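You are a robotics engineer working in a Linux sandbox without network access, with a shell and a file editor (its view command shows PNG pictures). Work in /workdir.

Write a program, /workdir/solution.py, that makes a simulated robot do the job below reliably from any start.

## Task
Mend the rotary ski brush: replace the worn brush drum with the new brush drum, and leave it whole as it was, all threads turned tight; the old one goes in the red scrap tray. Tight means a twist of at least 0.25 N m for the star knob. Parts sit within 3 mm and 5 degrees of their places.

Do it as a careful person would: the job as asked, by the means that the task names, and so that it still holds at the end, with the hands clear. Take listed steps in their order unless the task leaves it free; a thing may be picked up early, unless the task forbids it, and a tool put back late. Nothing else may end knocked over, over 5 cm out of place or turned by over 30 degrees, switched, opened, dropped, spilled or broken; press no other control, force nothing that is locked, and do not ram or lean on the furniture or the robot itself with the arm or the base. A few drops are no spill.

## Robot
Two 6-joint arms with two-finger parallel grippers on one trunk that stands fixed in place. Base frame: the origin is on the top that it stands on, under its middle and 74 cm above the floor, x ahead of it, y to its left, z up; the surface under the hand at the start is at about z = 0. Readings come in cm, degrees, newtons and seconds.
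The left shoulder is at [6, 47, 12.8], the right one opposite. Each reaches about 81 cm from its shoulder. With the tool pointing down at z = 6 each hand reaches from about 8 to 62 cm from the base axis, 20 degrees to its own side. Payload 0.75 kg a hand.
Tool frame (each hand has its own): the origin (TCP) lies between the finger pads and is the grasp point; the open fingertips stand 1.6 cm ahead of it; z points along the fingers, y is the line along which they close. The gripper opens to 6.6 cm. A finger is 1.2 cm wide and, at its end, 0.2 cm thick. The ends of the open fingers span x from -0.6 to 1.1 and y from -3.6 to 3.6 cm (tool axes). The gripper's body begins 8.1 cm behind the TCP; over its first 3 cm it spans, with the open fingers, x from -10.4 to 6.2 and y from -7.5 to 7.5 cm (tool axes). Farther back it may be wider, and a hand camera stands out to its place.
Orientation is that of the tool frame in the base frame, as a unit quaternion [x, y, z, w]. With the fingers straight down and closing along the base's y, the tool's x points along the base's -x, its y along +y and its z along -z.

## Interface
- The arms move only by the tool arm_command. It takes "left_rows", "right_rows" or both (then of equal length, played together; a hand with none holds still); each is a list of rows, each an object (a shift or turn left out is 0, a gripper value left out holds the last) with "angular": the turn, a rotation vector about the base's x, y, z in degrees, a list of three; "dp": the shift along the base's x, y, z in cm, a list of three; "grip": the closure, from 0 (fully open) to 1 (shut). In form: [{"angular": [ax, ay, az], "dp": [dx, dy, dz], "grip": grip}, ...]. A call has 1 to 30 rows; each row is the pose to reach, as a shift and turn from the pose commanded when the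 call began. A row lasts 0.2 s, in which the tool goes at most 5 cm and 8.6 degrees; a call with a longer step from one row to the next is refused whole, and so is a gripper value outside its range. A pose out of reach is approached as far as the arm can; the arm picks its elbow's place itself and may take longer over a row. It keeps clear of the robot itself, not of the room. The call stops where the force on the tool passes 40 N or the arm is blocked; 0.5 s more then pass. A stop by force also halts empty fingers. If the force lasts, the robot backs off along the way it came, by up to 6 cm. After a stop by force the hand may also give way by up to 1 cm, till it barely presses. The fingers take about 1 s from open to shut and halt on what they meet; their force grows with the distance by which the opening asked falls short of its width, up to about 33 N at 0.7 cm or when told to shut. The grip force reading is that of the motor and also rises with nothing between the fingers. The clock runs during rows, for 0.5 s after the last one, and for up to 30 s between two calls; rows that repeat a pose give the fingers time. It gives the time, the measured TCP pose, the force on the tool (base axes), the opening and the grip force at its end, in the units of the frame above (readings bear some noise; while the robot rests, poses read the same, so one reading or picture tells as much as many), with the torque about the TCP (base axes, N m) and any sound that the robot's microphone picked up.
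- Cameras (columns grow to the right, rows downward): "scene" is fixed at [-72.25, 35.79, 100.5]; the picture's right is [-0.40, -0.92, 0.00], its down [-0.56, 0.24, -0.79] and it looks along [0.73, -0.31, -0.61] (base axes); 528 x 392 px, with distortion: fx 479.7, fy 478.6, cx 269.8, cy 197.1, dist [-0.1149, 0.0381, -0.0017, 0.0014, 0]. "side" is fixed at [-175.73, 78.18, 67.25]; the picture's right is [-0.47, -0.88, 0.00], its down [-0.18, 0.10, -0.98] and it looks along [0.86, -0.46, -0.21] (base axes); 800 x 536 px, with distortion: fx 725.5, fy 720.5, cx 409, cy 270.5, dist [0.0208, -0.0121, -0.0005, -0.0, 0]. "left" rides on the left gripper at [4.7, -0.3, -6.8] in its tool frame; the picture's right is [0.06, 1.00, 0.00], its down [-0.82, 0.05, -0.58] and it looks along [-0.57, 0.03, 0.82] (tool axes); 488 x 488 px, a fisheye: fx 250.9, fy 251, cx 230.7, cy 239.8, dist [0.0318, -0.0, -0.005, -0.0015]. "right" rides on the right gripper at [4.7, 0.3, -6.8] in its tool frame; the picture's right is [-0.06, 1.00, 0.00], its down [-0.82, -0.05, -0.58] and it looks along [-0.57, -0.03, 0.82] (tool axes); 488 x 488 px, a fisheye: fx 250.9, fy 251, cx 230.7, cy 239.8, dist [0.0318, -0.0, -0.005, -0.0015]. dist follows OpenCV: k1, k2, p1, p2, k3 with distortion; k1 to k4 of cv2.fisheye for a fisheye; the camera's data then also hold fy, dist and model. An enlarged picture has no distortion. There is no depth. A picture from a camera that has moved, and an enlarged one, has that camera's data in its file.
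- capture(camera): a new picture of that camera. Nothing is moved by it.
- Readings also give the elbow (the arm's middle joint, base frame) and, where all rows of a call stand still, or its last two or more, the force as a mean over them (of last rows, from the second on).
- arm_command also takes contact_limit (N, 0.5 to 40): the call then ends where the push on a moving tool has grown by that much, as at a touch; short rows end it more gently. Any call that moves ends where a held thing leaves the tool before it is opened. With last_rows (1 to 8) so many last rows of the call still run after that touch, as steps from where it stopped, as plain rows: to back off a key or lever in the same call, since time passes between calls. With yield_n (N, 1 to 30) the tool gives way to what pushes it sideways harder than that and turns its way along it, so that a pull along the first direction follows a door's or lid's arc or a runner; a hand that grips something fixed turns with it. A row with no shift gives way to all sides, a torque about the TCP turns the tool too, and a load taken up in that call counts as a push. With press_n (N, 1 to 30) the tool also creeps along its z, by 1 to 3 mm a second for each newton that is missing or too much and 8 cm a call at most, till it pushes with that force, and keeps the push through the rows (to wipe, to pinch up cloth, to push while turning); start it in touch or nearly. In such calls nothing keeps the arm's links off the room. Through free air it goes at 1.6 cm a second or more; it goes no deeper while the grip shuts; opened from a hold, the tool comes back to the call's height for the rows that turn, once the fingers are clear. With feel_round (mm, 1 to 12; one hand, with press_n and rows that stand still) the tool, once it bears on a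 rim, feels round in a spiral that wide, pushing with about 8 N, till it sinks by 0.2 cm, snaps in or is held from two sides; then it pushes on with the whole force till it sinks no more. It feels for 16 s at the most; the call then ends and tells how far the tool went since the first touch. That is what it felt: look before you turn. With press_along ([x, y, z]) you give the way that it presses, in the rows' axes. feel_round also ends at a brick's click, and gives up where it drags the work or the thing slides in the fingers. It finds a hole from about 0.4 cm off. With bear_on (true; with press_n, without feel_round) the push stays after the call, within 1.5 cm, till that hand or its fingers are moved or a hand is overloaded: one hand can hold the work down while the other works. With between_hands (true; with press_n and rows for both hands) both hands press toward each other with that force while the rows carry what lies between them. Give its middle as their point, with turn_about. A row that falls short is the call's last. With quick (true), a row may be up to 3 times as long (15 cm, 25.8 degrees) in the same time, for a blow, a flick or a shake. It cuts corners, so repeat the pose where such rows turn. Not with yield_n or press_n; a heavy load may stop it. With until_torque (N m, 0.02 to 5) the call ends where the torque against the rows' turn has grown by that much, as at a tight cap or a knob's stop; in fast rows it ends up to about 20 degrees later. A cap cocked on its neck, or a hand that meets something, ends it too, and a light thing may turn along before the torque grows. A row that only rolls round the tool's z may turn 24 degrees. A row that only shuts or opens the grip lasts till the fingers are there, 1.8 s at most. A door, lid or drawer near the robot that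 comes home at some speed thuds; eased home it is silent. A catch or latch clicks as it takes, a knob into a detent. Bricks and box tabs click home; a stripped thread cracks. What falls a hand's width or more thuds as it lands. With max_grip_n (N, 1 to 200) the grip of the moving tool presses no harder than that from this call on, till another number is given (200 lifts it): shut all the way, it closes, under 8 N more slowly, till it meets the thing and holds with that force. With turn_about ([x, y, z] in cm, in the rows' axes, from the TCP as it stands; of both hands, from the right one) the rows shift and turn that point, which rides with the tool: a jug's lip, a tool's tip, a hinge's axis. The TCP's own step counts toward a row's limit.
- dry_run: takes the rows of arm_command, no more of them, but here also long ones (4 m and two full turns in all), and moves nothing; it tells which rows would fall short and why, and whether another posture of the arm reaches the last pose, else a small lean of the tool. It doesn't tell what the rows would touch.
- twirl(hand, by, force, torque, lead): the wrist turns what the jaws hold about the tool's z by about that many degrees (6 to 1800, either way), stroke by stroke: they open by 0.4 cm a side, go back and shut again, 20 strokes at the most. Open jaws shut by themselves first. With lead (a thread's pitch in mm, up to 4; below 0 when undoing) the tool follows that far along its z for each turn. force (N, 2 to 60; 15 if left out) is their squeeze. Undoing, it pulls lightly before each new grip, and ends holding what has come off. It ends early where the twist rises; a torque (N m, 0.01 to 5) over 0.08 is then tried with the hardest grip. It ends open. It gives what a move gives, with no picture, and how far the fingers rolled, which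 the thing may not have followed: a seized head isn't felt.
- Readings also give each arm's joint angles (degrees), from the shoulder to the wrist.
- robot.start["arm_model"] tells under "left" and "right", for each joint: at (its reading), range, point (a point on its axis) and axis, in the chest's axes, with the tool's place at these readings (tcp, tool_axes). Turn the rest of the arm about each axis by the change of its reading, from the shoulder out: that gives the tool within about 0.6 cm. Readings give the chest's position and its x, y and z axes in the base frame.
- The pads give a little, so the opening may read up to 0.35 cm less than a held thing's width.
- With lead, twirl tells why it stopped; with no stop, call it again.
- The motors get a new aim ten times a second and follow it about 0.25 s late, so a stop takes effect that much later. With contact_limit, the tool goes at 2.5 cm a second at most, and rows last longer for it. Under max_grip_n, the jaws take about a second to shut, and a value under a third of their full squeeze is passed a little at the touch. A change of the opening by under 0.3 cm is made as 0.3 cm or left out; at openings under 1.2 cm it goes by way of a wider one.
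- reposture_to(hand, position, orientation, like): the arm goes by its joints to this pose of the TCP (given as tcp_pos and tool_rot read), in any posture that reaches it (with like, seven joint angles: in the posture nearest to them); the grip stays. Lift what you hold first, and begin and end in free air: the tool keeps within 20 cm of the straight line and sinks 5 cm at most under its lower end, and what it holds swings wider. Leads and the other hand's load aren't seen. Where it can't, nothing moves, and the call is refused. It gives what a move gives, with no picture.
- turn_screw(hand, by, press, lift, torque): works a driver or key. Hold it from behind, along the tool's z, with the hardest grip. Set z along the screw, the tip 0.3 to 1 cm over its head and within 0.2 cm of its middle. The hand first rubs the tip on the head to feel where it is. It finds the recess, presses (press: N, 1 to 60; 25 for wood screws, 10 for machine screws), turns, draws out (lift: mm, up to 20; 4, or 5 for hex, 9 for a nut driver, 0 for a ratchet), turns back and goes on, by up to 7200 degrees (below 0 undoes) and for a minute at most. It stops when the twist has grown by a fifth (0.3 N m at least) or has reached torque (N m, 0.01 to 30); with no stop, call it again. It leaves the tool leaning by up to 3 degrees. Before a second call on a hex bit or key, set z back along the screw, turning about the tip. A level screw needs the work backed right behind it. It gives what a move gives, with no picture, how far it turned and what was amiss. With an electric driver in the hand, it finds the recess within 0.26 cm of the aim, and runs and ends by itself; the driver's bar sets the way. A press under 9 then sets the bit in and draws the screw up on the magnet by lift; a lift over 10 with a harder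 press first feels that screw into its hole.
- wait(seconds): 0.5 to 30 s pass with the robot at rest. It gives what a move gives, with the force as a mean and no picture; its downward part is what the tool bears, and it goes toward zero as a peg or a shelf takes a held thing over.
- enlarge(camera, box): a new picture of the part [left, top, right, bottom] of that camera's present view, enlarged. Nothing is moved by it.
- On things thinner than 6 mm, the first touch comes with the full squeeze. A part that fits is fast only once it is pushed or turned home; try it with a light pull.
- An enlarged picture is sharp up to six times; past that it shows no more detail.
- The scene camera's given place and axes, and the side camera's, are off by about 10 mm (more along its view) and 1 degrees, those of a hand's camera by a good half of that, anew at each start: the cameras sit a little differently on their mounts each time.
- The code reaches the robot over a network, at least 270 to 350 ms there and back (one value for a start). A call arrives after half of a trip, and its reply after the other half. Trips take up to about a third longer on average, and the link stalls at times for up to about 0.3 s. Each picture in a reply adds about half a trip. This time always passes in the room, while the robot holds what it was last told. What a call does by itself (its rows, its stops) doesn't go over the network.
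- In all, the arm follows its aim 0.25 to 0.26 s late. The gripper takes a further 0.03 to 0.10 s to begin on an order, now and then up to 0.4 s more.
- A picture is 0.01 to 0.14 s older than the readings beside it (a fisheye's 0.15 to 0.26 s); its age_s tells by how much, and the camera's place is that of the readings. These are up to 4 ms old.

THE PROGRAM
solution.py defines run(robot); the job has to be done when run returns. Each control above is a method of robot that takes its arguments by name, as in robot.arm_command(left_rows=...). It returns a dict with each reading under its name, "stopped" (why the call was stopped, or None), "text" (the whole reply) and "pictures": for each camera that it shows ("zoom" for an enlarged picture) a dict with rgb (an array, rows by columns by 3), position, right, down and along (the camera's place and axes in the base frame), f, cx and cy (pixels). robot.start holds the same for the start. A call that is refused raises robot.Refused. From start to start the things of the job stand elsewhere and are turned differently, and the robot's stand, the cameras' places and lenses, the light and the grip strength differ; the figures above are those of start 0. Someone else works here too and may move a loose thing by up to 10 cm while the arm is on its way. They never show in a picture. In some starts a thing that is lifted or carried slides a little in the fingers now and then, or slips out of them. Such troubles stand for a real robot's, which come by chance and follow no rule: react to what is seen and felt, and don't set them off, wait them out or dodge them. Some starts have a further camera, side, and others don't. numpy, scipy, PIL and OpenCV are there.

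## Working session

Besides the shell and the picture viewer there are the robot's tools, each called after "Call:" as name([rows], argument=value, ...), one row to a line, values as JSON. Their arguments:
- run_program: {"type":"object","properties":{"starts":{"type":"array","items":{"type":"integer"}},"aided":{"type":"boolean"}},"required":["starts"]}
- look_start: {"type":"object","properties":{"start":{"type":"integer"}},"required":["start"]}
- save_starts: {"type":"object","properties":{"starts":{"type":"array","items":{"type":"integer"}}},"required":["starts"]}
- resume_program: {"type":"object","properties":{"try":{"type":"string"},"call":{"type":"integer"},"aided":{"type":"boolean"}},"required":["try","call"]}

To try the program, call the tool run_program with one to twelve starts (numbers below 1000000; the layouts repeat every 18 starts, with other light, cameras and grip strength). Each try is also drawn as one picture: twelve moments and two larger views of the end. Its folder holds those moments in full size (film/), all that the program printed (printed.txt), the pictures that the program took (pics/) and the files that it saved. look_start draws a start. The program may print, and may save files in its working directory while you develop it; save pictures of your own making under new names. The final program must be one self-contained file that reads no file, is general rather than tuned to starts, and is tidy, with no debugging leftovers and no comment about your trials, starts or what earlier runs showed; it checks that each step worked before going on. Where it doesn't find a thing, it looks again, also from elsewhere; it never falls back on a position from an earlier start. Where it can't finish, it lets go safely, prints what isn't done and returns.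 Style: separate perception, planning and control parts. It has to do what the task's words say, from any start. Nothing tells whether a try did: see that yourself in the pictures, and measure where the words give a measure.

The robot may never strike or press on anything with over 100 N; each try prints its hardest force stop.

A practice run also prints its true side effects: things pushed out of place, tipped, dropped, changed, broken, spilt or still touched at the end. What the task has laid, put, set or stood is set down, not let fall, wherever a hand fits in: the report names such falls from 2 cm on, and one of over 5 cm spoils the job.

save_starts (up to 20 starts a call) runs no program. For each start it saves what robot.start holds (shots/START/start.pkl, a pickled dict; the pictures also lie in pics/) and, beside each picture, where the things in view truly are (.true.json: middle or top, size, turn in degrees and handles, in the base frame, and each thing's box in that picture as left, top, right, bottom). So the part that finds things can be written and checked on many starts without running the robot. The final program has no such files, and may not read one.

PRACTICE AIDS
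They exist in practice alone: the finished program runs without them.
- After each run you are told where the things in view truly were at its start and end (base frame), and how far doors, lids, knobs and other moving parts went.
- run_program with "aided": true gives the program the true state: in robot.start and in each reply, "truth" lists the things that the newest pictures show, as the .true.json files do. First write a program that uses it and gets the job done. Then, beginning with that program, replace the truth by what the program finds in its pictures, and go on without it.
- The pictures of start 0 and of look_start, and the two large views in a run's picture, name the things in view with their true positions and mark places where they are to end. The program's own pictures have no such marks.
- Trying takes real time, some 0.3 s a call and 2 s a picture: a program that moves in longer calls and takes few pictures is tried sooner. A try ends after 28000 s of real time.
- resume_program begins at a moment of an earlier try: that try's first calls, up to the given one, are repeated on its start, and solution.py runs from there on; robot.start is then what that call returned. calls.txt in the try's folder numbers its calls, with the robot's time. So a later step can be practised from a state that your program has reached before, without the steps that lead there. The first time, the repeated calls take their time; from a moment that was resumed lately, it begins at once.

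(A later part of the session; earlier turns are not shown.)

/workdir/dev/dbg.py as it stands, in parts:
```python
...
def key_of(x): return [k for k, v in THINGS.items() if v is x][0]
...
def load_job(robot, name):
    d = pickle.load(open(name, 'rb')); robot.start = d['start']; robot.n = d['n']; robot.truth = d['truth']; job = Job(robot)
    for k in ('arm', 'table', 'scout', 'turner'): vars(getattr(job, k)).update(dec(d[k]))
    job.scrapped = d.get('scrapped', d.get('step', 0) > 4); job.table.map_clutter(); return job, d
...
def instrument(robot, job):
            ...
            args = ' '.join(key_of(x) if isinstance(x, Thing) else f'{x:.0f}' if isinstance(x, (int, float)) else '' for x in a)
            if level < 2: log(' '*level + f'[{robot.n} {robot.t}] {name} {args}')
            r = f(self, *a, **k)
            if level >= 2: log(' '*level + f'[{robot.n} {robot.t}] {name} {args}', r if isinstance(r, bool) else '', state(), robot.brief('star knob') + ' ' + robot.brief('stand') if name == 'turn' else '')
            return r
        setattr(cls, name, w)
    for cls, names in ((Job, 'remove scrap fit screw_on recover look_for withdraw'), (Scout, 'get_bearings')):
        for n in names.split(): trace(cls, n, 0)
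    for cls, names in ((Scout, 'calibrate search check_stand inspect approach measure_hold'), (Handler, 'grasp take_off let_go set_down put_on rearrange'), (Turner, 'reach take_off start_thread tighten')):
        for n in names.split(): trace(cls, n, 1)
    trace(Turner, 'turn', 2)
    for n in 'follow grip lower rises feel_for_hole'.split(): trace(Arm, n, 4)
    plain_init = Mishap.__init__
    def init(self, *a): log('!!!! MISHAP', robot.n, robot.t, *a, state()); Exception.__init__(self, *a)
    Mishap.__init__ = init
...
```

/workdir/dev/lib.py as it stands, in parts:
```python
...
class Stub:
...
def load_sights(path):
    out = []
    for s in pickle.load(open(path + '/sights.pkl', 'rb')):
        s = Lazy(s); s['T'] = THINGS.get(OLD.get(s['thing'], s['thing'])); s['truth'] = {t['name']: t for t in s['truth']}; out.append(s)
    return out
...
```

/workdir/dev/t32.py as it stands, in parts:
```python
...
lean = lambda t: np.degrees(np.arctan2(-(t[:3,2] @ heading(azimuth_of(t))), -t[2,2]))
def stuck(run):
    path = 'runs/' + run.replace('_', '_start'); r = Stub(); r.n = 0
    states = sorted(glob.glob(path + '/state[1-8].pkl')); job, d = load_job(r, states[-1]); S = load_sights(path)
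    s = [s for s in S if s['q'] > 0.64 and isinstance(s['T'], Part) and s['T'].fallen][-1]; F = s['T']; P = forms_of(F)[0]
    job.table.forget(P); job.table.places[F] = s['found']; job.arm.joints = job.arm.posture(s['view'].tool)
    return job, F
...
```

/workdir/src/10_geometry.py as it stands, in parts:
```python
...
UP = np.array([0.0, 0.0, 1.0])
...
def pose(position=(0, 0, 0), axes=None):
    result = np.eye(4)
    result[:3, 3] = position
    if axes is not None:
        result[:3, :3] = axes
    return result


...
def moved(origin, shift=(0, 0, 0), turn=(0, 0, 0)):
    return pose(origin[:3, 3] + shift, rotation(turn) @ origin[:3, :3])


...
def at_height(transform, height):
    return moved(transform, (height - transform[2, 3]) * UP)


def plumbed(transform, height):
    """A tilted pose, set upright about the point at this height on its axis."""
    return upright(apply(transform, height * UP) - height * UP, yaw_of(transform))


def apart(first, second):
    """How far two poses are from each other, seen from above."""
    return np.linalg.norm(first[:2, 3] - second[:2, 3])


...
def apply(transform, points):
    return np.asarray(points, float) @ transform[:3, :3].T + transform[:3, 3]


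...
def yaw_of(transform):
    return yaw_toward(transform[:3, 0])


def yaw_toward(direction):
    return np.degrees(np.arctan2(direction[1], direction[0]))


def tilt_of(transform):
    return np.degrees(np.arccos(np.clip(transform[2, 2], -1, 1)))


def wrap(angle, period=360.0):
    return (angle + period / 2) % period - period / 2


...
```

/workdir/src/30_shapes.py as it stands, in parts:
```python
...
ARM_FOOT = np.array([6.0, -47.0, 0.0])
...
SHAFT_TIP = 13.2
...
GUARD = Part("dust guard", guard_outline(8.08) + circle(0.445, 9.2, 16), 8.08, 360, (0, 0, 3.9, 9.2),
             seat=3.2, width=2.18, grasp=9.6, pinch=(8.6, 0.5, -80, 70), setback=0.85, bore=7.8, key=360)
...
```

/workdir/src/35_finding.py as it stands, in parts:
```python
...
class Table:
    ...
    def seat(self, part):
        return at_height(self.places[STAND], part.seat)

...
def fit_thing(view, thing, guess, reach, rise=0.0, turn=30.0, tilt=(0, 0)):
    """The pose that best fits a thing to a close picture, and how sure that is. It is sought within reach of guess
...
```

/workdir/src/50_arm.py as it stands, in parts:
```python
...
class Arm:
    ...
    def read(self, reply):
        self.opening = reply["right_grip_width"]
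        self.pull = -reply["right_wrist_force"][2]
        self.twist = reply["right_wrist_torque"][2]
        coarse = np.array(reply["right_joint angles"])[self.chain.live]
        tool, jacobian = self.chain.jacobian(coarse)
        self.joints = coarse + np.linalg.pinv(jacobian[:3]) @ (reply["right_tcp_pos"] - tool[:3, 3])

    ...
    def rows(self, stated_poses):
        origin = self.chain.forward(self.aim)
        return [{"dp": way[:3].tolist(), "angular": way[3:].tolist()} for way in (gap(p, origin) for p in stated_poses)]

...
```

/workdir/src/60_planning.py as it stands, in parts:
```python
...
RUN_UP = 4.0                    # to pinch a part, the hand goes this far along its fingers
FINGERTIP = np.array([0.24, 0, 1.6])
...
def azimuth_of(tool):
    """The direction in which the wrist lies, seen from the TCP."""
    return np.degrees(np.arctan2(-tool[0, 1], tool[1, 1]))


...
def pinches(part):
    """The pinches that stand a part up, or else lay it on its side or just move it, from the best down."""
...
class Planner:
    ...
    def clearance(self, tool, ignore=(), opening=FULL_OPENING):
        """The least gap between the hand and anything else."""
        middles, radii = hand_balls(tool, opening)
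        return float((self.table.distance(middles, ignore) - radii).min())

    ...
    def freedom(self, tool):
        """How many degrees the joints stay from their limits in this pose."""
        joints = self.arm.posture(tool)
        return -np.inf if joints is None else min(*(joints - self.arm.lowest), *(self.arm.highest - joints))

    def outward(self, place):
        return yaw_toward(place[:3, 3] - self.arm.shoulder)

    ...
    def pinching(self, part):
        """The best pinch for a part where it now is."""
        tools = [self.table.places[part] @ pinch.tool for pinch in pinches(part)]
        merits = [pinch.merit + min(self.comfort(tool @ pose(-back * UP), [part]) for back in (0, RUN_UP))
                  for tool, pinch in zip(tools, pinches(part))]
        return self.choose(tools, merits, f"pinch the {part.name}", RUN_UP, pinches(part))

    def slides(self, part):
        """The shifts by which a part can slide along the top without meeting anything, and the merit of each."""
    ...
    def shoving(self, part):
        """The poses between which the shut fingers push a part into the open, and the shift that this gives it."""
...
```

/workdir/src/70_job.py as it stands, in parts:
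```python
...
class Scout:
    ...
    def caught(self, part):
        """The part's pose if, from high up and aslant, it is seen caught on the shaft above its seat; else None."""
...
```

```bash
cd /workdir; cat src/10_geometry.py src/20_vision.py src/55_calib.py; cat dev/t32.py dev/t29.py dev/lib.py dev/sum.sh dev/v.py dev/main.py dev/main_d.py
```

```text
import functools
import itertools
from dataclasses import dataclass, field, replace

import cv2
import numpy as np
from scipy.ndimage import distance_transform_edt, map_coordinates
from scipy.optimize import least_squares
from scipy.spatial.transform import Rotation


class Mishap(Exception):
    """A step did not work. It may be tried again."""


class NoRoom(Mishap):
    """The hand can't take any pose that would serve."""


# =============================================================================
# Geometry (cm and degrees; a pose is a 4 x 4 matrix)
# =============================================================================

UP = np.array([0.0, 0.0, 1.0])


def rotation(vector):
    return Rotation.from_rotvec(vector, degrees=True).as_matrix()


def turn_of(matrix):
    return Rotation.from_matrix(matrix[:3, :3]).as_rotvec(degrees=True)


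def pose(position=(0, 0, 0), axes=None):
    result = np.eye(4)
    result[:3, 3] = position
    if axes is not None:
        result[:3, :3] = axes
    return result


def upright(position, yaw=0.0):
    return pose(position, rotation(yaw * UP))


def nudge(six):
    """The pose of a shift (first three values) and a turn (last three)."""
    return pose(six[:3], rotation(six[3:]))


def gap(target, origin):
    """The shift and turn, in base axes, that lead from origin to target."""
    return np.r_[target[:3, 3] - origin[:3, 3], turn_of(target[:3, :3] @ origin[:3, :3].T)]


def moved(origin, shift=(0, 0, 0), turn=(0, 0, 0)):
    return pose(origin[:3, 3] + shift, rotation(turn) @ origin[:3, :3])


def swung(origin, pivot, angle):
    """A pose after a turn about the vertical through pivot."""
    return upright(pivot, angle) @ pose(-np.asarray(pivot)) @ origin


def at_height(transform, height):
    return moved(transform, (height - transform[2, 3]) * UP)


def plumbed(transform, height):
    """A tilted pose, set upright about the point at this height on its axis."""
    return upright(apply(transform, height * UP) - height * UP, yaw_of(transform))


def apart(first, second):
    """How far two poses are from each other, seen from above."""
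    return np.linalg.norm(first[:2, 3] - second[:2, 3])


def alike(first, second):
    """Whether two poses are within about 2 cm and 15 degrees of each other."""
    return np.abs((first - second)[:3] / (1, 1, 1, 8)).max() < 0.25


def apply(transform, points):
    return np.asarray(points, float) @ transform[:3, :3].T + transform[:3, 3]


def inverse(transform):
    return np.linalg.inv(transform)


def yaw_of(transform):
    return yaw_toward(transform[:3, 0])


def yaw_toward(direction):
    return np.degrees(np.arctan2(direction[1], direction[0]))


def tilt_of(transform):
    return np.degrees(np.arccos(np.clip(transform[2, 2], -1, 1)))


def wrap(angle, period=360.0):
    return (angle + period / 2) % period - period / 2


def heading(azimuth):
    return np.array([np.cos(np.radians(azimuth)), np.sin(np.radians(azimuth)), 0.0])


def leaning(azimuth, lean):
    """Tool axes with the wrist toward azimuth, the jaws level and the camera on top."""
    return rotation(azimuth * UP) @ rotation([0, lean + 180, 0])


def line(origin, target, step=2.5, turn_step=7.0):
    """Poses on the straight way from origin (left out) to target."""
    way = gap(target, origin)
    count = int(np.ceil(max(np.linalg.norm(way[:3]) / step, np.linalg.norm(way[3:]) / turn_step, 1)))
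    return [moved(origin, way[:3] * k / count, way[3:] * k / count) for k in range(1, count + 1)]


class Kinematics:
    """The right arm's chain, from the model that the robot gives."""

    def __init__(self, start):
        model = start["arm_model"]["right"]
        chest = np.array(start["chest position"])
        self.live = [k for k, axis in enumerate(model["axis"]) if any(axis)]
        self.zero = np.array(model["at"])[self.live]
        self.range = np.array(model["range"])[self.live]
        self.axes = np.array(model["axis"])[self.live]
        self.axes /= np.linalg.norm(self.axes, axis=1, keepdims=True)
        self.points = np.array(model["point"])[self.live] + chest
        tool_axes = Rotation.from_matrix(np.array(model["tool_axes"]).T).as_matrix()
        self.tool = pose(np.array(model["tcp"]) + chest, tool_axes)

    def chain(self, joints):
        """The tool's pose, and each joint's axis and point."""
        link = np.eye(4)
        axes, points = [], []
        turns = rotation(self.axes * (joints - self.zero)[:, None])
        for axis, point, turn in zip(self.axes, self.points, turns):
            axes.append(link[:3, :3] @ axis)
            points.append(link[:3, :3] @ point + link[:3, 3])
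            link = link @ pose(point - turn @ point, turn)
        return link @ self.tool, np.array(axes), np.array(points)

    def forward(self, joints):
        return self.chain(joints)[0]

    def jacobian(self, joints):
        tool, axes, points = self.chain(joints)
        return tool, np.vstack([np.radians(np.cross(axes, tool[:3, 3] - points)).T, axes.T])

    def solve(self, target, joints):
        """The joint angles near the given ones that reach target, or None."""
        joints = np.array(joints, float)
        for _ in range(30):
            tool, jacobian = self.jacobian(joints)
            error = gap(target, tool)
            if np.abs(error).max() < 1e-3:
                return joints
            step = np.linalg.solve(jacobian.T @ jacobian + 1e-6 * np.eye(6), jacobian.T @ error)
            joints += step * min(1.0, 25.0 / np.abs(step).max())
        return None

    def posture(self, target):
        """The joint angles that reach target with the elbow up and the wrist bent down, or None."""
        wrist = apply(target @ inverse(self.tool), self.points[4]) - self.points[0]
        joints = np.array([yaw_toward(wrist), 0, 90, 0, 90, 0])
        straight = self.forward(joints)
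        tilt = Rotation.align_vectors([target[:3, 2]], [straight[:3, 2]])[0].as_matrix()
        joints[5] = yaw_of((tilt @ straight[:3, :3]).T @ target[:3, :3]) * np.sign(self.axes[5] @ self.tool[:3, 2])
        joints = self.solve(target, joints)
        return None if joints is None else wrap(joints)


# =============================================================================
# Perception: pictures and the fitting of outlines to them
# =============================================================================

FAINT_EDGE = 0.015              # change of log colour per pixel, over the grain, at which an edge counts half


class View:
    """A picture with its lens and the pose of its camera."""

    def __init__(self, picture, camera=None):
        self.picture = picture
        self.rgb = picture["rgb"]
        axes = np.array([picture["right"], picture["down"], picture["along"]]).T
        self.stated = pose(picture["position"], Rotation.from_matrix(axes).as_matrix())
        self.camera = self.stated if camera is None else camera
        self.tone = cv2.GaussianBlur(np.log(self.rgb.astype(np.float32) + 12), (0, 0), 0.9)
        self.hidden = np.zeros(self.rgb.shape[:2], bool)

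    def pixels(self, points):
        """Where points, given in the camera's own axes, fall in the picture."""
        lens = self.picture
        x, y, z = np.moveaxis(points, -1, 0)
        if lens.get("model") == "fisheye":
            radius = np.hypot(x, y) + 1e-9
            angle = np.minimum(np.arctan2(radius, z), 1.45)
            scale = angle * np.polyval([*lens["dist"][::-1], 1], angle ** 2) / radius
            x, y = x * scale, y * scale
        else:
            x, y = x / np.maximum(z, 1e-3), y / np.maximum(z, 1e-3)
            if lens.get("model") == "radial":
                k1, k2, p1, p2, k3 = lens["dist"]
                r2 = np.minimum(x * x + y * y, 1.5)
                gain = np.polyval([k3, k2, k1, 1], r2)
                x, y = (x * gain + 2 * p1 * x * y + p2 * (r2 + 2 * x * x),
                        y * gain + 2 * p2 * x * y + p1 * (r2 + 2 * y * y))
        return np.stack([lens["f"] * x + lens["cx"], lens.get("fy", lens["f"]) * y + lens["cy"]], -1)

    def project(self, points):
        return self.pixels(apply(inverse(self.camera), points))

    def shows(self, pixels, margin=2):
        size = np.array(self.rgb.shape[1::-1])
        return ((pixels > margin) & (pixels < size - 1 - margin)).all(-1) & ~self.hidden[self.index(pixels)]

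    def hide(self, corners):
        """Marks what lies behind the convex body with these corners as not shown."""
        edges = np.concatenate([np.linspace(a, b, 6) for a, b in itertools.combinations(corners, 2)])
        mask = np.zeros(self.hidden.shape, np.uint8)
        cv2.fillConvexPoly(mask, cv2.convexHull(np.clip(self.project(edges), -1e4, 1e4).astype(np.int32)), 1)
        self.hidden |= cv2.dilate(mask, np.ones((13, 13), np.uint8)) > 0

    def scale(self, point):
        """Pixels to the centimetre at a point."""
        return self.picture["f"] / np.linalg.norm(point - self.camera[:3, 3])

    def index(self, pixels):
        column, row = np.moveaxis(np.clip(np.rint(pixels), 0, np.array(self.rgb.shape[1::-1]) - 1), -1, 0).astype(int)
        return row, column

    def within(self, mask, points):
        pixels = self.project(points)
        return self.shows(pixels) & mask[self.index(pixels)]

    def trace(self, points, ahead):
        """An outline's pixels, and there its unit directions along and outward."""
        pixels = self.project(points)
        along = self.project(ahead) - pixels
        along /= np.linalg.norm(along, axis=-1, keepdims=True) + 1e-12
        return pixels, along, np.stack([-along[..., 1], along[..., 0]], -1)

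    def edges(self, outline, reach):
        """The few strongest edges within reach pixels across each point of an outline: their offsets and merits."""
        pixels, along, outward = self.trace(outline.points, outline.ahead)
        steps = np.arange(-max(reach, 10) - 1, max(reach, 10) + 1.01, 0.5)
        across = pixels[:, None] + steps[None, :, None] * outward[:, None]
        profile = sum(sample(self.tone, across + side * along[:, None]) for side in (-2.4, -0.8, 0.8, 2.4)) / 4
        slope = profile[:, 2:] - profile[:, :-2]
        strength = np.linalg.norm(slope, axis=2)
        before, at, after = strength[:, :-2], strength[:, 1:-1], strength[:, 2:]
        offsets = steps[2:-2] + 0.25 * np.clip((before - after) / (before - 2 * at + after - 1e-9), -1, 1)
        expected = np.einsum("nsc,nc->ns", slope[:, 1:-1], outline.contrast) > 0.015
        faint = FAINT_EDGE + 2 * np.percentile(strength, 30, axis=1, keepdims=True)
        merits = (at >= after) * (at > before) * (np.abs(offsets) < reach) * at ** 3 / (at ** 3 + faint ** 3)
        merits *= np.where(expected | ~outline.contrast.any(1)[:, None], 1, 0.7) * self.shows(pixels)[:, None]
        best = np.argsort(-merits, axis=1)[:, :3 + reach // 6]
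        return np.take_along_axis(offsets, best, 1), np.take_along_axis(merits, best, 1)

    def gradient(self, blur):
        tone = cv2.GaussianBlur(self.tone, (0, 0), blur)
        return [cv2.Sobel(tone, cv2.CV_32F, k, 1 - k) * blur / 8 for k in (1, 0)]

    def matcher(self, outline, blur):
        """A function that tells how well the picture's gradients follow each of many placings of an outline."""
        dx, dy = self.gradient(blur)
        groups = []
        for contrast in np.unique(outline.contrast, axis=0):
            if contrast.any():
                gx, gy = dx @ contrast, dy @ contrast
                field = np.dstack([gx, gy]) / np.sqrt(gx * gx + gy * gy + (0.08 if is_hue(contrast) else 0.02) ** 2)[..., None]
            else:
                xx, xy, yy = (dx * dx).mean(2), (dx * dy).mean(2), (dy * dy).mean(2)
                field = np.dstack([xx - yy, 2 * xy]) / (xx + yy + 0.01 ** 2)[..., None]
            groups.append(((outline.contrast == contrast).all(1), 1 if contrast.any() else 2, field @ (1, -1j)))

        def match(points, ahead):
            pixels, _, outward = self.trace(points, ahead)
            score, shown = np.zeros(points.shape[:2]), self.shows(pixels)
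            for some, power, field in groups:
                directions = (outward[:, some] @ (1, 1j)) ** power
                if power == 2:                  # so that a mere straight edge or a grain scores nothing
                    directions -= mean_of_shown(directions, shown[:, some])[:, None]
                score[:, some] = (field[self.index(pixels[:, some])] * directions).real
            return mean_of_shown(score, shown)

        return match


def mean_of_shown(values, shown):
    return (values * shown).sum(-1) / np.maximum(shown.sum(-1), 0.45 * shown.shape[-1])


def sample(image, pixels):
    pixels = pixels.astype(np.float32)
    return cv2.remap(image, pixels[..., 0], pixels[..., 1], cv2.INTER_LINEAR, borderMode=cv2.BORDER_REPLICATE)


@dataclass
class Outline:
    """Points on edges, a point just ahead of each, and the change of log colour outward (0: any)."""
    points: np.ndarray
    ahead: np.ndarray
    contrast: np.ndarray

    def __add__(self, other):
        return Outline(*(np.concatenate([a, b]) for a, b in zip(vars(self).values(), vars(other).values())))

    def __getitem__(self, some):
        return Outline(self.points[some], self.ahead[some], self.contrast[some])

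    def at(self, transform):
        return Outline(apply(transform, self.points), apply(transform, self.ahead), self.contrast)


ANY = (0, 0, 0)
TEAL = (1, -0.5, -0.5)
ORANGE = (-1, 0.3, 0.7)
BLUE = (0.8, 0.2, -1)
RED = (-1, 0.5, 0.5)
DARK = (0.33, 0.33, 0.33)
LIGHT = (-0.33, -0.33, -0.33)


def is_hue(contrast):
    return np.any(contrast) and abs(np.sum(contrast)) < 0.1


def polyline(corners, count, contrast=ANY, closed=False):
    corners = np.array(corners, float)
    first, second = (corners, np.roll(corners, -1, 0)) if closed else (corners[:-1], corners[1:])
    share = (0.08 + 0.84 * (np.arange(count) + 0.5) / count)[:, None]
    points, ahead = ((first[:, None] + (share + lead) * (second - first)[:, None]).reshape(-1, 3) for lead in (0, 1e-3))
    return Outline(points, ahead, np.tile(np.array(contrast, float), (len(points), 1)))


def circle(radius, height, count, contrast=ANY, span=(0, 360)):
    angles = span[0] + (np.arange(count) + 0.5) / count * (span[1] - span[0])
    points, ahead = (np.array([radius * heading(a + lead) + height * UP for a in angles]) for lead in (0, 0.05))
    return Outline(points, ahead, np.tile(np.array(contrast, float), (count, 1)))


def rectangle(length, width, height, count, contrast=ANY):
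    corners = [(x * length / 2, y * width / 2, height) for x, y in ((1, -1), (1, 1), (-1, 1), (-1, -1))]
    return polyline(corners, count, contrast, closed=True)


def best_step(offsets, merits, slopes, stiffness, values, reach):
    """The change of some values that lays most points on an edge, when the points move by slopes.
    An outline has several edges near it, so this is tried from many starts."""
    doubt = np.linalg.inv(slopes.T @ slopes / len(slopes) / (0.25 * reach) ** 2 + stiffness)
    steps = np.random.default_rng(0).multivariate_normal(0 * values, doubt, 12 * reach)
    steps[0] = 0
    for scale in np.geomspace(max(reach / 4, 1), 0.8, 7):
        support = merits / (1 + ((offsets - (steps @ slopes.T)[..., None]) / scale) ** 2) ** 2
        nearest = support.argmax(2)[..., None]
        weight, aim = (np.take_along_axis(a, nearest, 2) for a in (support, offsets[None]))
        steps = np.linalg.solve(slopes.T @ (weight * slopes) + stiffness,
                                slopes.T @ (weight * aim) - (stiffness @ values)[:, None])[..., 0]
    return steps[np.argmax(weight.sum((1, 2)) - 0.5 * ((values + steps) ** 2 @ stiffness).sum(1))]


def fit_pose(view, outline, guess, spread, reaches, pivot=(0, 0, 0)):
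    """The pose at which an outline lies on edges, and the share of it that does.
    It is sought about as far from guess as spread: three shifts, then the turns about pivot
    round the picture's width, round the level line across that, and round the vertical."""
    centre = guess @ pose(pivot)
    axes = rotation(yaw_of(view.camera) * UP)
    stiffness = np.diag(1 / np.array(spread, float) ** 2)

    def placed(values):
        return moved(centre, values[:3], axes @ values[3:]) @ pose(-np.array(pivot))

    values = np.zeros(6)
    for reach in reaches:
        laid = outline.at(placed(values))
        pixels, _, outward = view.trace(laid.points, laid.ahead)
        shifts = [view.project(apply(placed(values + 1e-3 * unit), outline.points)) - pixels for unit in np.eye(6)]
        slopes = (np.array(shifts) * outward).sum(2).T / 1e-3
        values = values + best_step(*view.edges(laid, reach), slopes, stiffness, values, reach)
    laid = outline.at(placed(values))
    offsets, merits = view.edges(laid, 3)
    hits = (merits * (np.abs(offsets) < 1.3)).max(1)
    return placed(values), float(mean_of_shown(hits, view.shows(view.project(laid.points))))


def pose_scores(view, outline, guess, shifts, yaws, blur, count):
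    """How well an outline matches at all the given yaws (rows) and shifts (columns) about guess."""
    outline = outline[::max(1, len(outline.points) // count)]
    match, scores = view.matcher(outline, blur), []
    for yaw in yaws:
        turned = outline.at(moved(guess, turn=yaw * UP))
        for some in np.array_split(shifts[:, None], 1 + len(shifts) // 1000):
            scores.append(match(turned.points + some, turned.ahead + some))
    return np.concatenate(scores).reshape(len(yaws), -1)


def search_pose(view, outline, guess, shifts, yaws=(0,), blur=2.0, count=70):
    """The best of those poses, and its score."""
    scores = pose_scores(view, outline, guess, shifts, yaws, blur, count)
    yaw, shift = np.unravel_index(scores.argmax(), scores.shape)
    return moved(guess, shifts[shift], yaws[yaw] * UP), float(scores.max())


def grid(*axes):
    """All the combinations of offsets; each axis is given as (extent, step)."""
    spans = [np.arange(-round(extent / step), round(extent / step) + 1) * step for extent, step in axes]
    return np.array(list(itertools.product(*spans)))


def calibrate_mount(arm, picture):
    """Finds the camera's true seat on the hand from the fingers in its picture. Tells whether it did."""
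    view, fingers = View(picture, arm.stated_mount), finger_outline(arm.opening)
    shifts = grid((1.2, 0.1), (1.2, 0.1), (2.1, 0.15)) @ arm.stated_mount[:3, :3].T
    guess, _ = search_pose(view, fingers, np.eye(4), shifts, blur=1.2)
    found, share = fit_pose(view, fingers, guess, (1, 1, 1, 0.2, 0.2, 0.2), (4, 3, 2))
    arm.mount = inverse(found) @ arm.stated_mount
    return share > 0.5


def calibrate_joints(arm, sightings):
    """Finds the joints' offsets from sightings (joint readings, pose in the camera's axes) of the stand.
    Gives the stand's pose, or None if the sightings don't agree."""
    first = arm.pose_at(sightings[0][0]) @ arm.mount @ sightings[0][1]
    tip = pose(SHAFT_TIP * UP)
    scatter = np.repeat([0.05, 0.2], 3)

    def unpack(values):
        arm.joint_offsets = np.r_[0, values[:5]]
        arm.flange = nudge(values[5:11])
        return upright(np.r_[first[:2, 3], 0] + values[11:14], yaw_of(first) + values[14])

    def misses(values):
        stand = unpack(values)
        errors = [gap(arm.pose_at(joints) @ arm.mount @ seen @ tip, stand @ tip) for joints, seen in sightings]
        return np.r_[(np.array(errors) / scatter).ravel(),
                     values[:5] / 2.0, values[5:8] / 0.05, values[8:11] / 0.5, values[13] / 0.15]

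    result = least_squares(misses, np.zeros(15), loss="soft_l1", f_scale=2.0)
    stand = unpack(result.x)
    worst = np.abs(result.fun[:6 * len(sightings)]).reshape(-1, 6).max(1)
    return stand if (worst < 4).sum() >= 4 else None


exec(open('/workdir/dev/lib.py').read())
lean = lambda t: np.degrees(np.arctan2(-(t[:3,2] @ heading(azimuth_of(t))), -t[2,2]))
def stuck(run):
    path = 'runs/' + run.replace('_', '_start'); r = Stub(); r.n = 0
    states = sorted(glob.glob(path + '/state[1-8].pkl')); job, d = load_job(r, states[-1]); S = load_sights(path)
    s = [s for s in S if s['q'] > 0.64 and isinstance(s['T'], Part) and s['T'].fallen][-1]; F = s['T']; P = forms_of(F)[0]
    job.table.forget(P); job.table.places[F] = s['found']; job.arm.joints = job.arm.posture(s['view'].tool)
    return job, F
if __name__ == '__main__' and len(sys.argv) > 1 and sys.argv[0].endswith('t32.py'):
  for run in sys.argv[1:]:
    job, F = stuck(run); pl, table = job.planner, job.table; place = table.places[F]
    print(run, key_of(F), place[:3,3], f'yaw {yaw_of(place):.0f} tilt {tilt_of(place):.0f} outward {pl.outward(place):.0f} reach {np.linalg.norm(place[:2,3]-ARM_FOOT[:2]):.0f}')
    rows = []
    for p in pinches(F):
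        tool = place @ p.tool; back = tool @ pose(-RUN_UP*UP)
        rows.append((key_of(p.form)[:5], round(p.merit), round(wrap(azimuth_of(tool)-pl.outward(tool))), round(lean(tool)), round(min(pl.clearance(tool,[F]), pl.clearance(back,[F])),1), round(table.distance(apply(tool, JAW_LINE), [F]).min(),1), round(min(pl.freedom(tool), pl.freedom(back), 99),0), round(min(pl.freedom(at_height(tool,24)), pl.freedom(at_height(back,24)), 99),0)))
    print('   form merit side lean clear jaw free free24'); print('   ' + ' | '.join(' '.join(map(str, r)) for r in sorted(rows, key=lambda r: -min(r[4]*3, r[6], r[7]))[:8]))
exec(open('/workdir/dev/lib.py').read())
# do the logged sights, and the camera mount, come out the same with the present code?
for run in sys.argv[1:]:
    path = 'runs/' + run.replace('_', '_start'); S = load_sights(path); bad = 0
    r = Stub(); r.n = 0; job, d = load_job(r, path + '/state1.pkl'); old = job.arm.mount.copy(); job.arm.opening = d['start']['right_grip_width']
    ok = calibrate_mount(job.arm, d['start']['pictures']['right']); print(run, 'mount', ok, gap(job.arm.mount, old))
    for k, s in enumerate(S):
        if s['T'].fallen: continue
        f, q = fit_thing(s['view'], s['T'], s['guess'], **s['k']); dd = np.linalg.norm(apply(f, s['T'].face*UP) - apply(s['found'], s['T'].face*UP))
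        if (q > SURE) != (s['q'] > SURE) or q > SURE and (dd > 0.12 or q < s['q'] - 0.06): bad += 1; print('  ', k, s['thing'], f"q {s['q']:.2f} -> {q:.2f} moved {gap(f, s['found'])[:3]}", s['k'])
    print(run, len(S), 'changed', bad, flush=True)
import glob, json, pickle, sys, os
for _f in sorted(glob.glob('/workdir/src/*.py')): exec(compile(open(_f).read(), _f, 'exec'))
exec(compile(open('/workdir/dev/dbg.py').read(), '/workdir/dev/dbg.py', 'exec'))
def shot(s):
    start = pickle.load(open(f'/workdir/shots/{s}/start.pkl','rb')); seen = {}
    for f in glob.glob(f'/workdir/shots/{s}/pics/*.true.json'):
        d = json.load(open(f)); d = d if isinstance(d, list) else d.get('things', d)
        for t in d: seen[t['name']] = t
    return start, seen
class Stub:
    Refused = KeyError
    def dry_run(s, **k): return {'text': ''}
def load_run(path, s):
    views, log, truth0, cal = pickle.load(open(path + '/views.pkl', 'rb')); r = Stub(); r.start = shot(s % 18)[0]; job = Job(r); arm = job.arm
    arm.joint_offsets, arm.flange, arm.mount = cal['off'], cal['flange'], cal['mount']; out = []
    for tag, pic, joints, truth in views:
        v = arm.view(pic); v.tag = tag; v.truth = {t['name']: t for t in truth}; v.j0 = joints; out.append(v)
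    return job, out, log
class Lazy(dict):
    def __missing__(s, k):
        v = View(s['picture'], s['camera']); v.tool = s['tool']; v.hidden = np.unpackbits(s['hidden'])[:v.hidden.size].reshape(v.hidden.shape) > 0
        return v
def load_sights(path):
    out = []
    for s in pickle.load(open(path + '/sights.pkl', 'rb')):
        s = Lazy(s); s['T'] = THINGS.get(OLD.get(s['thing'], s['thing'])); s['truth'] = {t['name']: t for t in s['truth']}; out.append(s)
    return out
def layout_truth(s):
    t = dict(shot(s % 18)[1]); k = s % 18
    t['brush stand'] = dict(centre=[3.5,-16.3,6.6] if k in (0,3,4,11) else [7.1,-12.7,6.6] if k in (1,15,16) else [10.6,-16.3,6.6], yaw=-45)
    return t
#!/bin/bash
for r in /workdir/runs/$1_*; do echo "$(basename $r): $(grep -c 'sight#' $r/log.txt) sights, low: $(grep 'sight#' $r/log.txt | grep -E 'q0\.[0-6]|NONE' | sed -E 's/ +sight(#[0-9]+) (.*) (q[0-9.]+) .*[0-9]s ?(NONE)?/\1 \2 \3\4/' | tr '\n' ';') $(tail -1 $r/printed.txt)"; grep -E "MISHAP|MOVED|>>" $r/log.txt | cut -c1-${2:-200} | head -${3:-8}; done
exec(open('/workdir/dev/lib.py').read())
ims=[]
for a in sys.argv[1:]:
    run, ks = a.split(':'); S = load_sights('runs/'+run.replace('_', '_start'))
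    for k in ks.split(','):
        s = S[int(k)]; ims.append(cv2.resize(overlay(s['view'], s['T'].outline.at(s['found']), None, 1.5), (500,500), interpolation=cv2.INTER_AREA))
n = min(len(ims), 3)
while len(ims) % n: ims.append(ims[0]*0)
cv2.imwrite('tmp/m.png', np.vstack([np.hstack(ims[i:i+n]) for i in range(0, len(ims), n)]))
def run(robot): dev_run(robot)
def run(robot):
    Turner.tighten = lambda self: setattr(self, 'undone', 0)
    dev_run(robot, hook=dropper({GUARD: 1, DISC: 2, WORN_DRUM: 1, NEW_DRUM: 1, KNOB: 1}), only=9)
```

```bash
cd /workdir; python3 - <<'E'
s=open('dev/dbg.py').read()
s=s.replace("'calibrate search check_stand inspect approach measure_hold'","'calibrate search check_stand inspect approach measure_hold caught'").replace("'grasp take_off let_go set_down put_on rearrange'","'grasp take_off draw_off let_go set_down put_on rearrange make_room'")
open('dev/dbg.py','w').write(s)
E
cat > dev/t37.py <<'E'
exec(open('/workdir/dev/t32.py').read().split("if __name__")[0])
for run in sys.argv[1:]:
    job, F = stuck(run); pl, table = job.planner, job.table; place = table.places[F]
    print(run, key_of(F), place[:3,3], f'yaw {yaw_of(place):.0f} tilt {tilt_of(place):.0f} outward {pl.outward(place):.0f} reach {np.linalg.norm(place[:2,3]-ARM_FOOT[:2]):.0f}')
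    t0 = time.time()
    try:
        p = pl.pinching(F); tool = place @ p.tool; print('  pinch', key_of(p.form), f'merit {p.merit:.1f} side {wrap(azimuth_of(tool)-pl.outward(tool)):.0f} lean {lean(tool):.0f} clear {pl.clearance(tool,[F]):.1f}', f'{time.time()-t0:.1f}s')
    except NoRoom as e: print('  ', e, f'{time.time()-t0:.1f}s')
    t0 = time.time()
    print('  slides', [(round(yaw_toward(s)), round(np.linalg.norm(s),1), round(m,1)) for s, m in pl.slides(F)])
    try:
        a, b, shift = pl.shoving(F); print('  shove', shift, f'side {wrap(azimuth_of(a)-pl.outward(a)):.0f} lean {lean(a):.0f} clear {pl.clearance(a, opening=0):.1f} {pl.clearance(b,[F],0):.1f}', apply(a, FINGERTIP), f'{time.time()-t0:.1f}s')
        table.places[F] = moved(place, shift)
        p = pl.pinching(F); tool = table.places[F] @ p.tool; print('  then pinch', key_of(p.form), f'merit {p.merit:.1f} side {wrap(azimuth_of(tool)-pl.outward(tool)):.0f} lean {lean(tool):.0f} clear {pl.clearance(tool,[F]):.1f}')
    except NoRoom as e: print('  ', e, f'{time.time()-t0:.1f}s')
E
timeout 550 python3 dev/t37.py 041_157 041_162 041_164 041_165 041_166 2>&1 | cut -c1-330
```

```text
041_157 Wside [ 13.86 -25.53   0.66] yaw -123 tilt 9 outward 70 reach 23
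   the hand has no room to pinch the worn drum 0.3s
  slides [(0, np.float64(6.0), np.float64(1.5)), (20, np.float64(6.0), np.float64(0.3)), (40, np.float64(8.5), np.float64(1.7)), (60, np.float64(3.0), np.float64(1.2)), (-140, np.float64(8.5), np.float64(3.4)), (-120, np.float64(8.5), np.float64(0.9)), (-100, np.float64(3.0), np.float64(-0.2)), (-80, np.float64(3.0), np.float64(
  shove [-4.25 -7.36  0.  ] side -37 lean 20 clear 1.1 1.9 [ 16.21 -21.46   3.06] 2.5s
  then pinch worn drum merit 3.9 side 161 lean -33 clear 1.3
041_162 Gface [25.42 -4.75  0.31] yaw -50 tilt 8 outward 65 reach 47
   the hand has no room to pinch the dust guard 0.0s
  slides [(120, np.float64(3.0), np.float64(1.1)), (140, np.float64(5.5), np.float64(3.0)), (160, np.float64(4.0), np.float64(4.0)), (180, np.float64(3.5), np.float64(4.8)), (-160, np.float64(4.0), np.float64(5.8)), (-140, np.float64(8.5), np.float64(7.6)), (-120, np.float64(7.0), np.float64(9.4)), (-100, np.float64(7.0), np.flo
  shove [-4.21  3.54  0.  ] side -147 lean 42 clear 0.7 1.4 [29.82 -8.44  2.49] 0.9s
   the hand has no room to pinch the dust guard 0.9s
041_164 Gface [ 23.97 -42.36  -0.05] yaw -171 tilt 3 outward 15 reach 19
   the hand has no room to pinch the dust guard 0.0s
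  slides [(0, np.float64(3.5), np.float64(9.5)), (20, np.float64(3.0), np.float64(8.7)), (40, np.float64(3.0), np.float64(8.1)), (60, np.float64(3.0), np.float64(7.7)), (80, np.float64(3.0), np.float64(7.6)), (100, np.float64(3.5), np.float64(7.2)), (120, np.float64(7.5), np.float64(6.0)), (140, np.float64(3.0), np.float64(4.7))
  shove [ 2.5  -4.33  0.  ] side -95 lean -30 clear 1.4 4.1 [ 20.97 -37.16   2.13] 3.6s
  then pinch dust guard merit 6.1 side 11 lean -14 clear 0.7
041_165 Nside [ 11.72 -34.19   0.11] yaw -179 tilt 5 outward 66 reach 14
  pinch new drum merit 2.9 side -60 lean 30 clear 0.9 0.3s
  slides [(0, np.float64(3.5), np.float64(3.1)), (20, np.float64(3.0), np.float64(2.4)), (40, np.float64(3.0), np.float64(1.8)), (60, np.float64(3.0), np.float64(1.6)), (80, np.float64(3.0), np.float64(1.9)), (100, np.float64(8.5), np.float64(3.5)), (120, np.float64(5.5), np.float64(4.2)), (140, np.float64(5.5), np.float64(4.1))
  shove [-2.75  4.76  0.  ] side -70 lean 42 clear 1.1 2.1 [ 14.24 -38.56   2.51] 1.5s
  then pinch new drum merit 3.9 side 104 lean -40 clear 0.5
041_166 Nside [27.52 -2.57 -0.16] yaw -41 tilt 14 outward 64 reach 49
   the hand has no room to pinch the new drum 0.1s
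  slides [(160, np.float64(8.5), np.float64(1.6)), (180, np.float64(8.5), np.float64(4.5)), (-160, np.float64(8.5), np.float64(7.1)), (-140, np.float64(8.5), np.float64(8.6)), (-120, np.float64(8.5), np.float64(8.9)), (-100, np.float64(8.5), np.float64(8.1)), (-80, np.float64(8.5), np.float64(6.0)), (-60, np.float64(8.5), np.flo
  shove [-7.99  2.91  0.  ] side -147 lean 42 clear -0.1 2.7 [32.4  -4.35  2.24] 0.9s
  then pinch new drum merit 7.9 side -114 lean 41 clear -0.2
```

```bash
cd /workdir; cat > dev/t38.py <<'E'
exec(open('/workdir/dev/t32.py').read().split("if __name__")[0])
job, F = stuck('041_162'); pl, table = job.planner, job.table; place0 = table.places[F]
print({key_of(k): v[:2,3].round(0).tolist() for k, v in table.places.items()}, len(pinches(F)))
for shift in ((0,0,0), (-4.2,3.5,0), (-3.5,-6,0), (-6.5,-5.5,0)):
    place = moved(place0, shift); table.places[F] = place; rows = []
    for p in pinches(F):
        tool = place @ p.tool; back = tool @ pose(-RUN_UP*UP)
        rows.append((key_of(p.form)[:5], round(p.merit), round(wrap(azimuth_of(tool)-pl.outward(tool))), round(lean(tool)), round(min(pl.clearance(tool,[F]), pl.clearance(back,[F])),1), round(min(pl.freedom(tool), pl.freedom(back), 99),0), round(min(pl.freedom(at_height(tool,24)), pl.freedom(at_height(back,24)), 99),0)))
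    print(shift, '   ' + ' | '.join(' '.join(map(str, r)) for r in sorted(rows, key=lambda r: -min(r[4]*3, r[5], r[6]))[:8]))
E
python3 dev/t38.py; cat dev/t36.py | head -20
```

```text
{'stand': [4.0, -17.0], 'new drum': [13.0, -0.0], 'scrap tray': [31.0, -28.0], 'star knob': [37.0, -54.0], 'Gface': [25.0, -5.0]} 9
(0, 0, 0)    dust  8 69 -34 -6.1 30.0 30.0 | dust  8 -110 34 -6.2 31.0 29.0 | dust  9 70 -44 -6.6 34.0 31.0 | dust  8 -110 44 -6.6 35.0 31.0 | dust  5 -111 4 -6.6 19.0 17.0 | dust  7 -110 24 -6.7 27.0 27.0 | dust  7 69 -24 -6.9 26.0 26.0 | dust  6 -110 14 -7.1 23.0 22.0
(-4.2, 3.5, 0)    dust  8 -117 44 -4.5 28.0 28.0 | dust  6 62 -14 -4.5 15.0 15.0 | dust  9 63 -44 -4.6 27.0 27.0 | dust  7 63 -24 -4.6 19.0 19.0 | dust  6 -117 14 -4.6 16.0 16.0 | dust  5 -117 4 -4.6 12.0 12.0 | dust  7 -117 24 -4.7 20.0 20.0 | dust  8 63 -34 -5.1 23.0 23.0
(-3.5, -6, 0)    dust  8 -110 44 0.9 38.0 32.0 | dust  8 -110 34 0.5 34.0 32.0 | dust  8 69 -34 0.4 33.0 32.0 | dust  6 -111 14 0.4 24.0 24.0 | dust  6 69 -14 0.4 23.0 23.0 | dust  7 69 -24 0.3 28.0 28.0 | dust  7 -110 24 0.2 29.0 29.0 | dust  5 -111 4 0.1 19.0 19.0
(-6.5, -5.5, 0)    dust  7 -115 24 2.6 25.0 25.0 | dust  7 65 -24 2.5 24.0 24.0 | dust  5 -115 4 2.3 15.0 15.0 | dust  6 -115 14 2.2 20.0 20.0 | dust  8 -114 34 2.1 30.0 30.0 | dust  6 64 -14 2.1 19.0 19.0 | dust  8 65 -34 1.8 29.0 29.0 | dust  8 -114 44 0.6 34.0 34.0
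exec(open('/workdir/dev/t32.py').read())
def draw_map(table, marks=(), S=4):
    im = np.full((*MAP_SIZE, 3), 90, np.uint8); im[table.free] = 170; im[table.bare] = 235; im[table.clutter < 0] = (60, 60, 160)
    im = cv2.resize(im, None, fx=S, fy=S, interpolation=cv2.INTER_NEAREST)
    fine = np.dstack([np.moveaxis(np.indices(im.shape[:2]), 0, -1) / S + MAP_CORNER - 0.4, np.zeros(im.shape[:2])])
    for b in table.blocks(): im[block_distance(fine + b[0][2,3]*UP + 0.1*UP, *b) < 0] = (160, 110, 30)
    for m in marks: cv2.circle(im, tuple(int(v) for v in ((np.array(m[:2]) - MAP_CORNER + 0.4) * S)[::-1]), 4, (0, 200, 0), -1)
    return np.ascontiguousarray(im[::-1, ::-1])
if sys.argv[0].endswith('t36.py'):
  ims = []
  for run in sys.argv[1:]:
    job, F = stuck(run); S = load_sights('runs/' + run.replace('_', '_start')); T = S[-1]['truth']
    pic = job.robot.start['pictures']['scene']['rgb'][:, :, ::-1]
    ims.append(np.hstack([draw_map(job.table, [t['centre'] for t in T.values() if 'leaf' in t['name']]), cv2.resize(pic, (512, 380))]))
  cv2.imwrite('tmp/m.png', np.vstack(ims))
```

```bash
cd /workdir; for s in 157 159 160 162 163 164 165 166; do echo "== $s"; grep -E "==== step|TEST DROP|MISHAP.*slipped" runs/041_start$s/log.txt | tail -4 | cut -c1-150; done; ls runs | tail -12
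```

```text
== 157
==== step 3 at call 237
==== step 4 at call 262
!!!! TEST DROP 278 row 4 worn drum [14.7, -25.9, 3.1] y-14.0 t98 f-0.8
!!!! MISHAP 279 623.9 the worn drum slipped out of the fingers p[ 24.62 -30.12  23.18] az-41 err[-0.34 15.68  2.68] w0.0 F[4.6, 2.5, 0.5] Tz-0.09
== 159
==== step 1 at call 32
!!!! TEST DROP 141 row 18 star knob [38.5, -29.3, 1.2] y69.0 t0 f0.0
!!!! MISHAP 142 351.7 the star knob slipped out of the fingers p[ 37.25 -38.08   4.83] az-70 err[0.12 0.03 0.13] w0.0 F[1.5, -0.4, 0.8] Tz-0.05
==== step 2 at call 157
== 160
!!!! MISHAP 139 359.0 the star knob slipped out of the fingers p[ 33.98 -31.12  18.8 ] az-56 err[-1.18  2.77 14.1 ] w0.0 F[6.0, 1.0, 1.0] Tz0.09
==== step 2 at call 224
!!!! TEST DROP 240 row 1 dust guard [7.7, -11.8, 9.8] y-35.0 t8 f4.9
!!!! MISHAP 241 551.9 the dust guard slipped out of the fingers p[ 17.62 -18.04  26.95] az-17 err[-9.66 20.69 14.35] w0.0 F[4.8, 4.8, 1.9] Tz-0.02
== 162
!!!! MISHAP 139 334.1 the star knob slipped out of the fingers p[ 26.26 -23.37  18.61] az-33 err[-10.9   20.64  13.91] w0.0 F[4.2, 1.7, -0.3] Tz0.12
==== step 2 at call 205
!!!! TEST DROP 221 row 9 dust guard [24.7, -3.7, 2.4] y41.0 t84 f-0.8
!!!! MISHAP 222 491.1 the dust guard slipped out of the fingers p[ 28.94 -39.13  27.17] az-83 err[ 0.04  7.54 14.58] w0.0 F[2.3, 0.1, 1.3] Tz-0.13
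== 163
!!!! MISHAP 342 765.7 the new drum slipped out of the fingers p[ 25.29 -20.48  14.45] az-69 err[ 6.14  2.61 -6.05] w0.0 F[1.4, 0.6, -3.1] Tz-0.02
==== step 6 at call 427
!!!! TEST DROP 442 row 3 clamp disc [14.8, -22.6, 0.6] y-118.0 t0 f0.0
!!!! MISHAP 443 952.2 the clamp disc slipped out of the fingers p[ 12.43 -17.93  20.62] az-26 err[ 4.9  -4.96  3.66] w0.0 F[-2.8, -3.3, -1.4] Tz-0.09
== 164
!!!! MISHAP 136 339.3 the star knob slipped out of the fingers p[ 37.05 -41.84  18.76] az-77 err[-0.02  0.12 14.06] w0.0 F[5.2, -1.0, 0.0] Tz0.11
==== step 2 at call 211
!!!! TEST DROP 227 row 12 dust guard [24.6, -42.0, 2.4] y-80.0 t84 f-0.8
!!!! MISHAP 228 552.4 the dust guard slipped out of the fingers p[ 31.13 -44.66  19.87] az-79 err[0.05 0.03 7.19] w0.0 F[1.2, 0.1, 1.8] Tz-0.04
== 165
!!!! MISHAP 247 525.7 the worn drum slipped out of the fingers p[ 30.93 -34.62  22.56] az-55 err[-0.67  3.39  2.06] w0.0 F[-3.9, 0.4, -2.1] Tz-0.08
==== step 5 at call 290
!!!! TEST DROP 308 row 5 new drum [12.4, -34.0, 2.7] y91.0 t90 f-0.7
!!!! MISHAP 309 613.5 the new drum slipped out of the fingers p[ 17.69 -23.28  18.57] az-15 err[-0.02 -1.59 -1.93] w0.0 F[-3.8, -2.1, -1.0] Tz0.06
== 166
!!!! MISHAP 256 531.4 the worn drum slipped out of the fingers p[ 41.13 -31.21  21.96] az-93 err[-4.66 10.48  1.46] w0.0 F[2.9, -0.1, 0.0] Tz0.06
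==== step 5 at call 397
!!!! TEST DROP 412 row 1 new drum [25.4, -2.5, 2.7] y50.0 t90 f0.0
!!!! MISHAP 413 836.0 the new drum slipped out of the fingers p[ 11.5  -17.47  22.36] az-29 err[ 6.37 -0.83  1.71] w0.0 F[2.8, 3.7, 0.5] Tz0.02
040_start155
040_start156
041_start157
041_start158
041_start159
041_start160
041_start161
041_start162
041_start163
041_start164
041_start165
041_start166
```

```bash
cd /workdir; cat > dev/t39.py <<'E'
exec(open('/workdir/dev/lib.py').read())
# caught(): fit on logged views of a part near the shaft
def caught_fit(view, part, seat):
    rise = (SHAFT_TIP + 0.5 - part.bore - part.seat) / 2
    midway = moved(seat, rise * UP)
    f, q = fit_thing(view, part, midway, reach=0.8, rise=rise, turn=180, tilt=(6, 6))
    p = plumbed(f, part.face)
    return q, apart(p, seat), p[2,3] - part.seat, tilt_of(f)
S = load_sights('runs/041_start160'); r = Stub(); r.n = 0; job, d = load_job(r, 'runs/041_start160/state1.pkl')
for k in range(30, 46):
    s = S[k]; print(k, s['thing'], round(s['q'],2), s['view'].tool[:3,3], s['truth']['dust guard']['centre'], s['truth']['dust guard'].get('tilt'), np.round(caught_fit(s['view'], GUARD, job.table.seat(GUARD)), 2))
E
python3 dev/t39.py
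```

```text
30 Kside 0.68 [ 36.52 -41.9    5.49] [7.9, -11.9, 7.8] 0 [0.   1.13 0.15 0.  ]
31 Kside 0.76 [ 37.   -41.71   7.03] [7.9, -11.9, 7.8] 0 [0.   1.13 0.15 0.  ]
32 Kside 0.8 [ 37.27 -42.33  12.49] [7.9, -11.9, 7.8] 0 [0.   1.13 0.15 0.  ]
33 star knob 0.48 [ 36.63 -41.47   5.45] [7.9, -11.9, 7.8] 0 [0.   1.13 0.15 0.  ]
34 star knob 0.78 [ 36.85 -41.59   6.72] [7.9, -11.9, 7.8] 0 [0.   1.13 0.15 0.  ]
35 stand 0.94 [  7.41 -12.32  18.64] [7.9, -11.9, 7.8] 0 [0.99 0.04 0.08 0.75]
36 dust guard 0.98 [  7.41 -12.32  18.63] [7.9, -11.9, 7.8] 0 [0.98 0.03 0.03 0.56]
37 stand 0.58 [  7.07 -13.    18.7 ] [7.7, -11.8, 9.8] 8 [0.85 0.49 2.18 8.24]
38 dust guard 0.19 [  7.07 -13.    18.69] [7.7, -11.8, 9.8] 8 [0.82 0.5  2.19 8.2 ]
39 dust guard 0.16 [  7.07 -13.    18.69] [7.7, -11.8, 9.8] 8 [0.82 0.5  2.19 8.2 ]
40 dust guard 0.31 [ 11.8  -11.8   21.89] [7.7, -11.8, 9.8] 8 [0.89 0.51 2.21 8.57]
41 Gback 0.29 [ 11.8  -11.8   21.89] [7.7, -11.8, 9.8] 8 [0.89 0.51 2.21 8.57]
42 Gface 0.32 [ 11.8  -11.8   21.89] [7.7, -11.8, 9.8] 8 [0.89 0.51 2.21 8.57]
43 dust guard 0.29 [ 33.46 -21.86  21.86] [7.7, -11.8, 9.8] 8 [0.   1.13 0.15 0.  ]
44 Gback 0.5 [ 33.46 -21.86  21.86] [7.7, -11.8, 9.8] 8 [0.   1.13 0.15 0.  ]
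45 Gface 0.35 [ 33.46 -21.86  21.86] [7.7, -11.8, 9.8] 8 [0.   1.13 0.15 0.  ]
```

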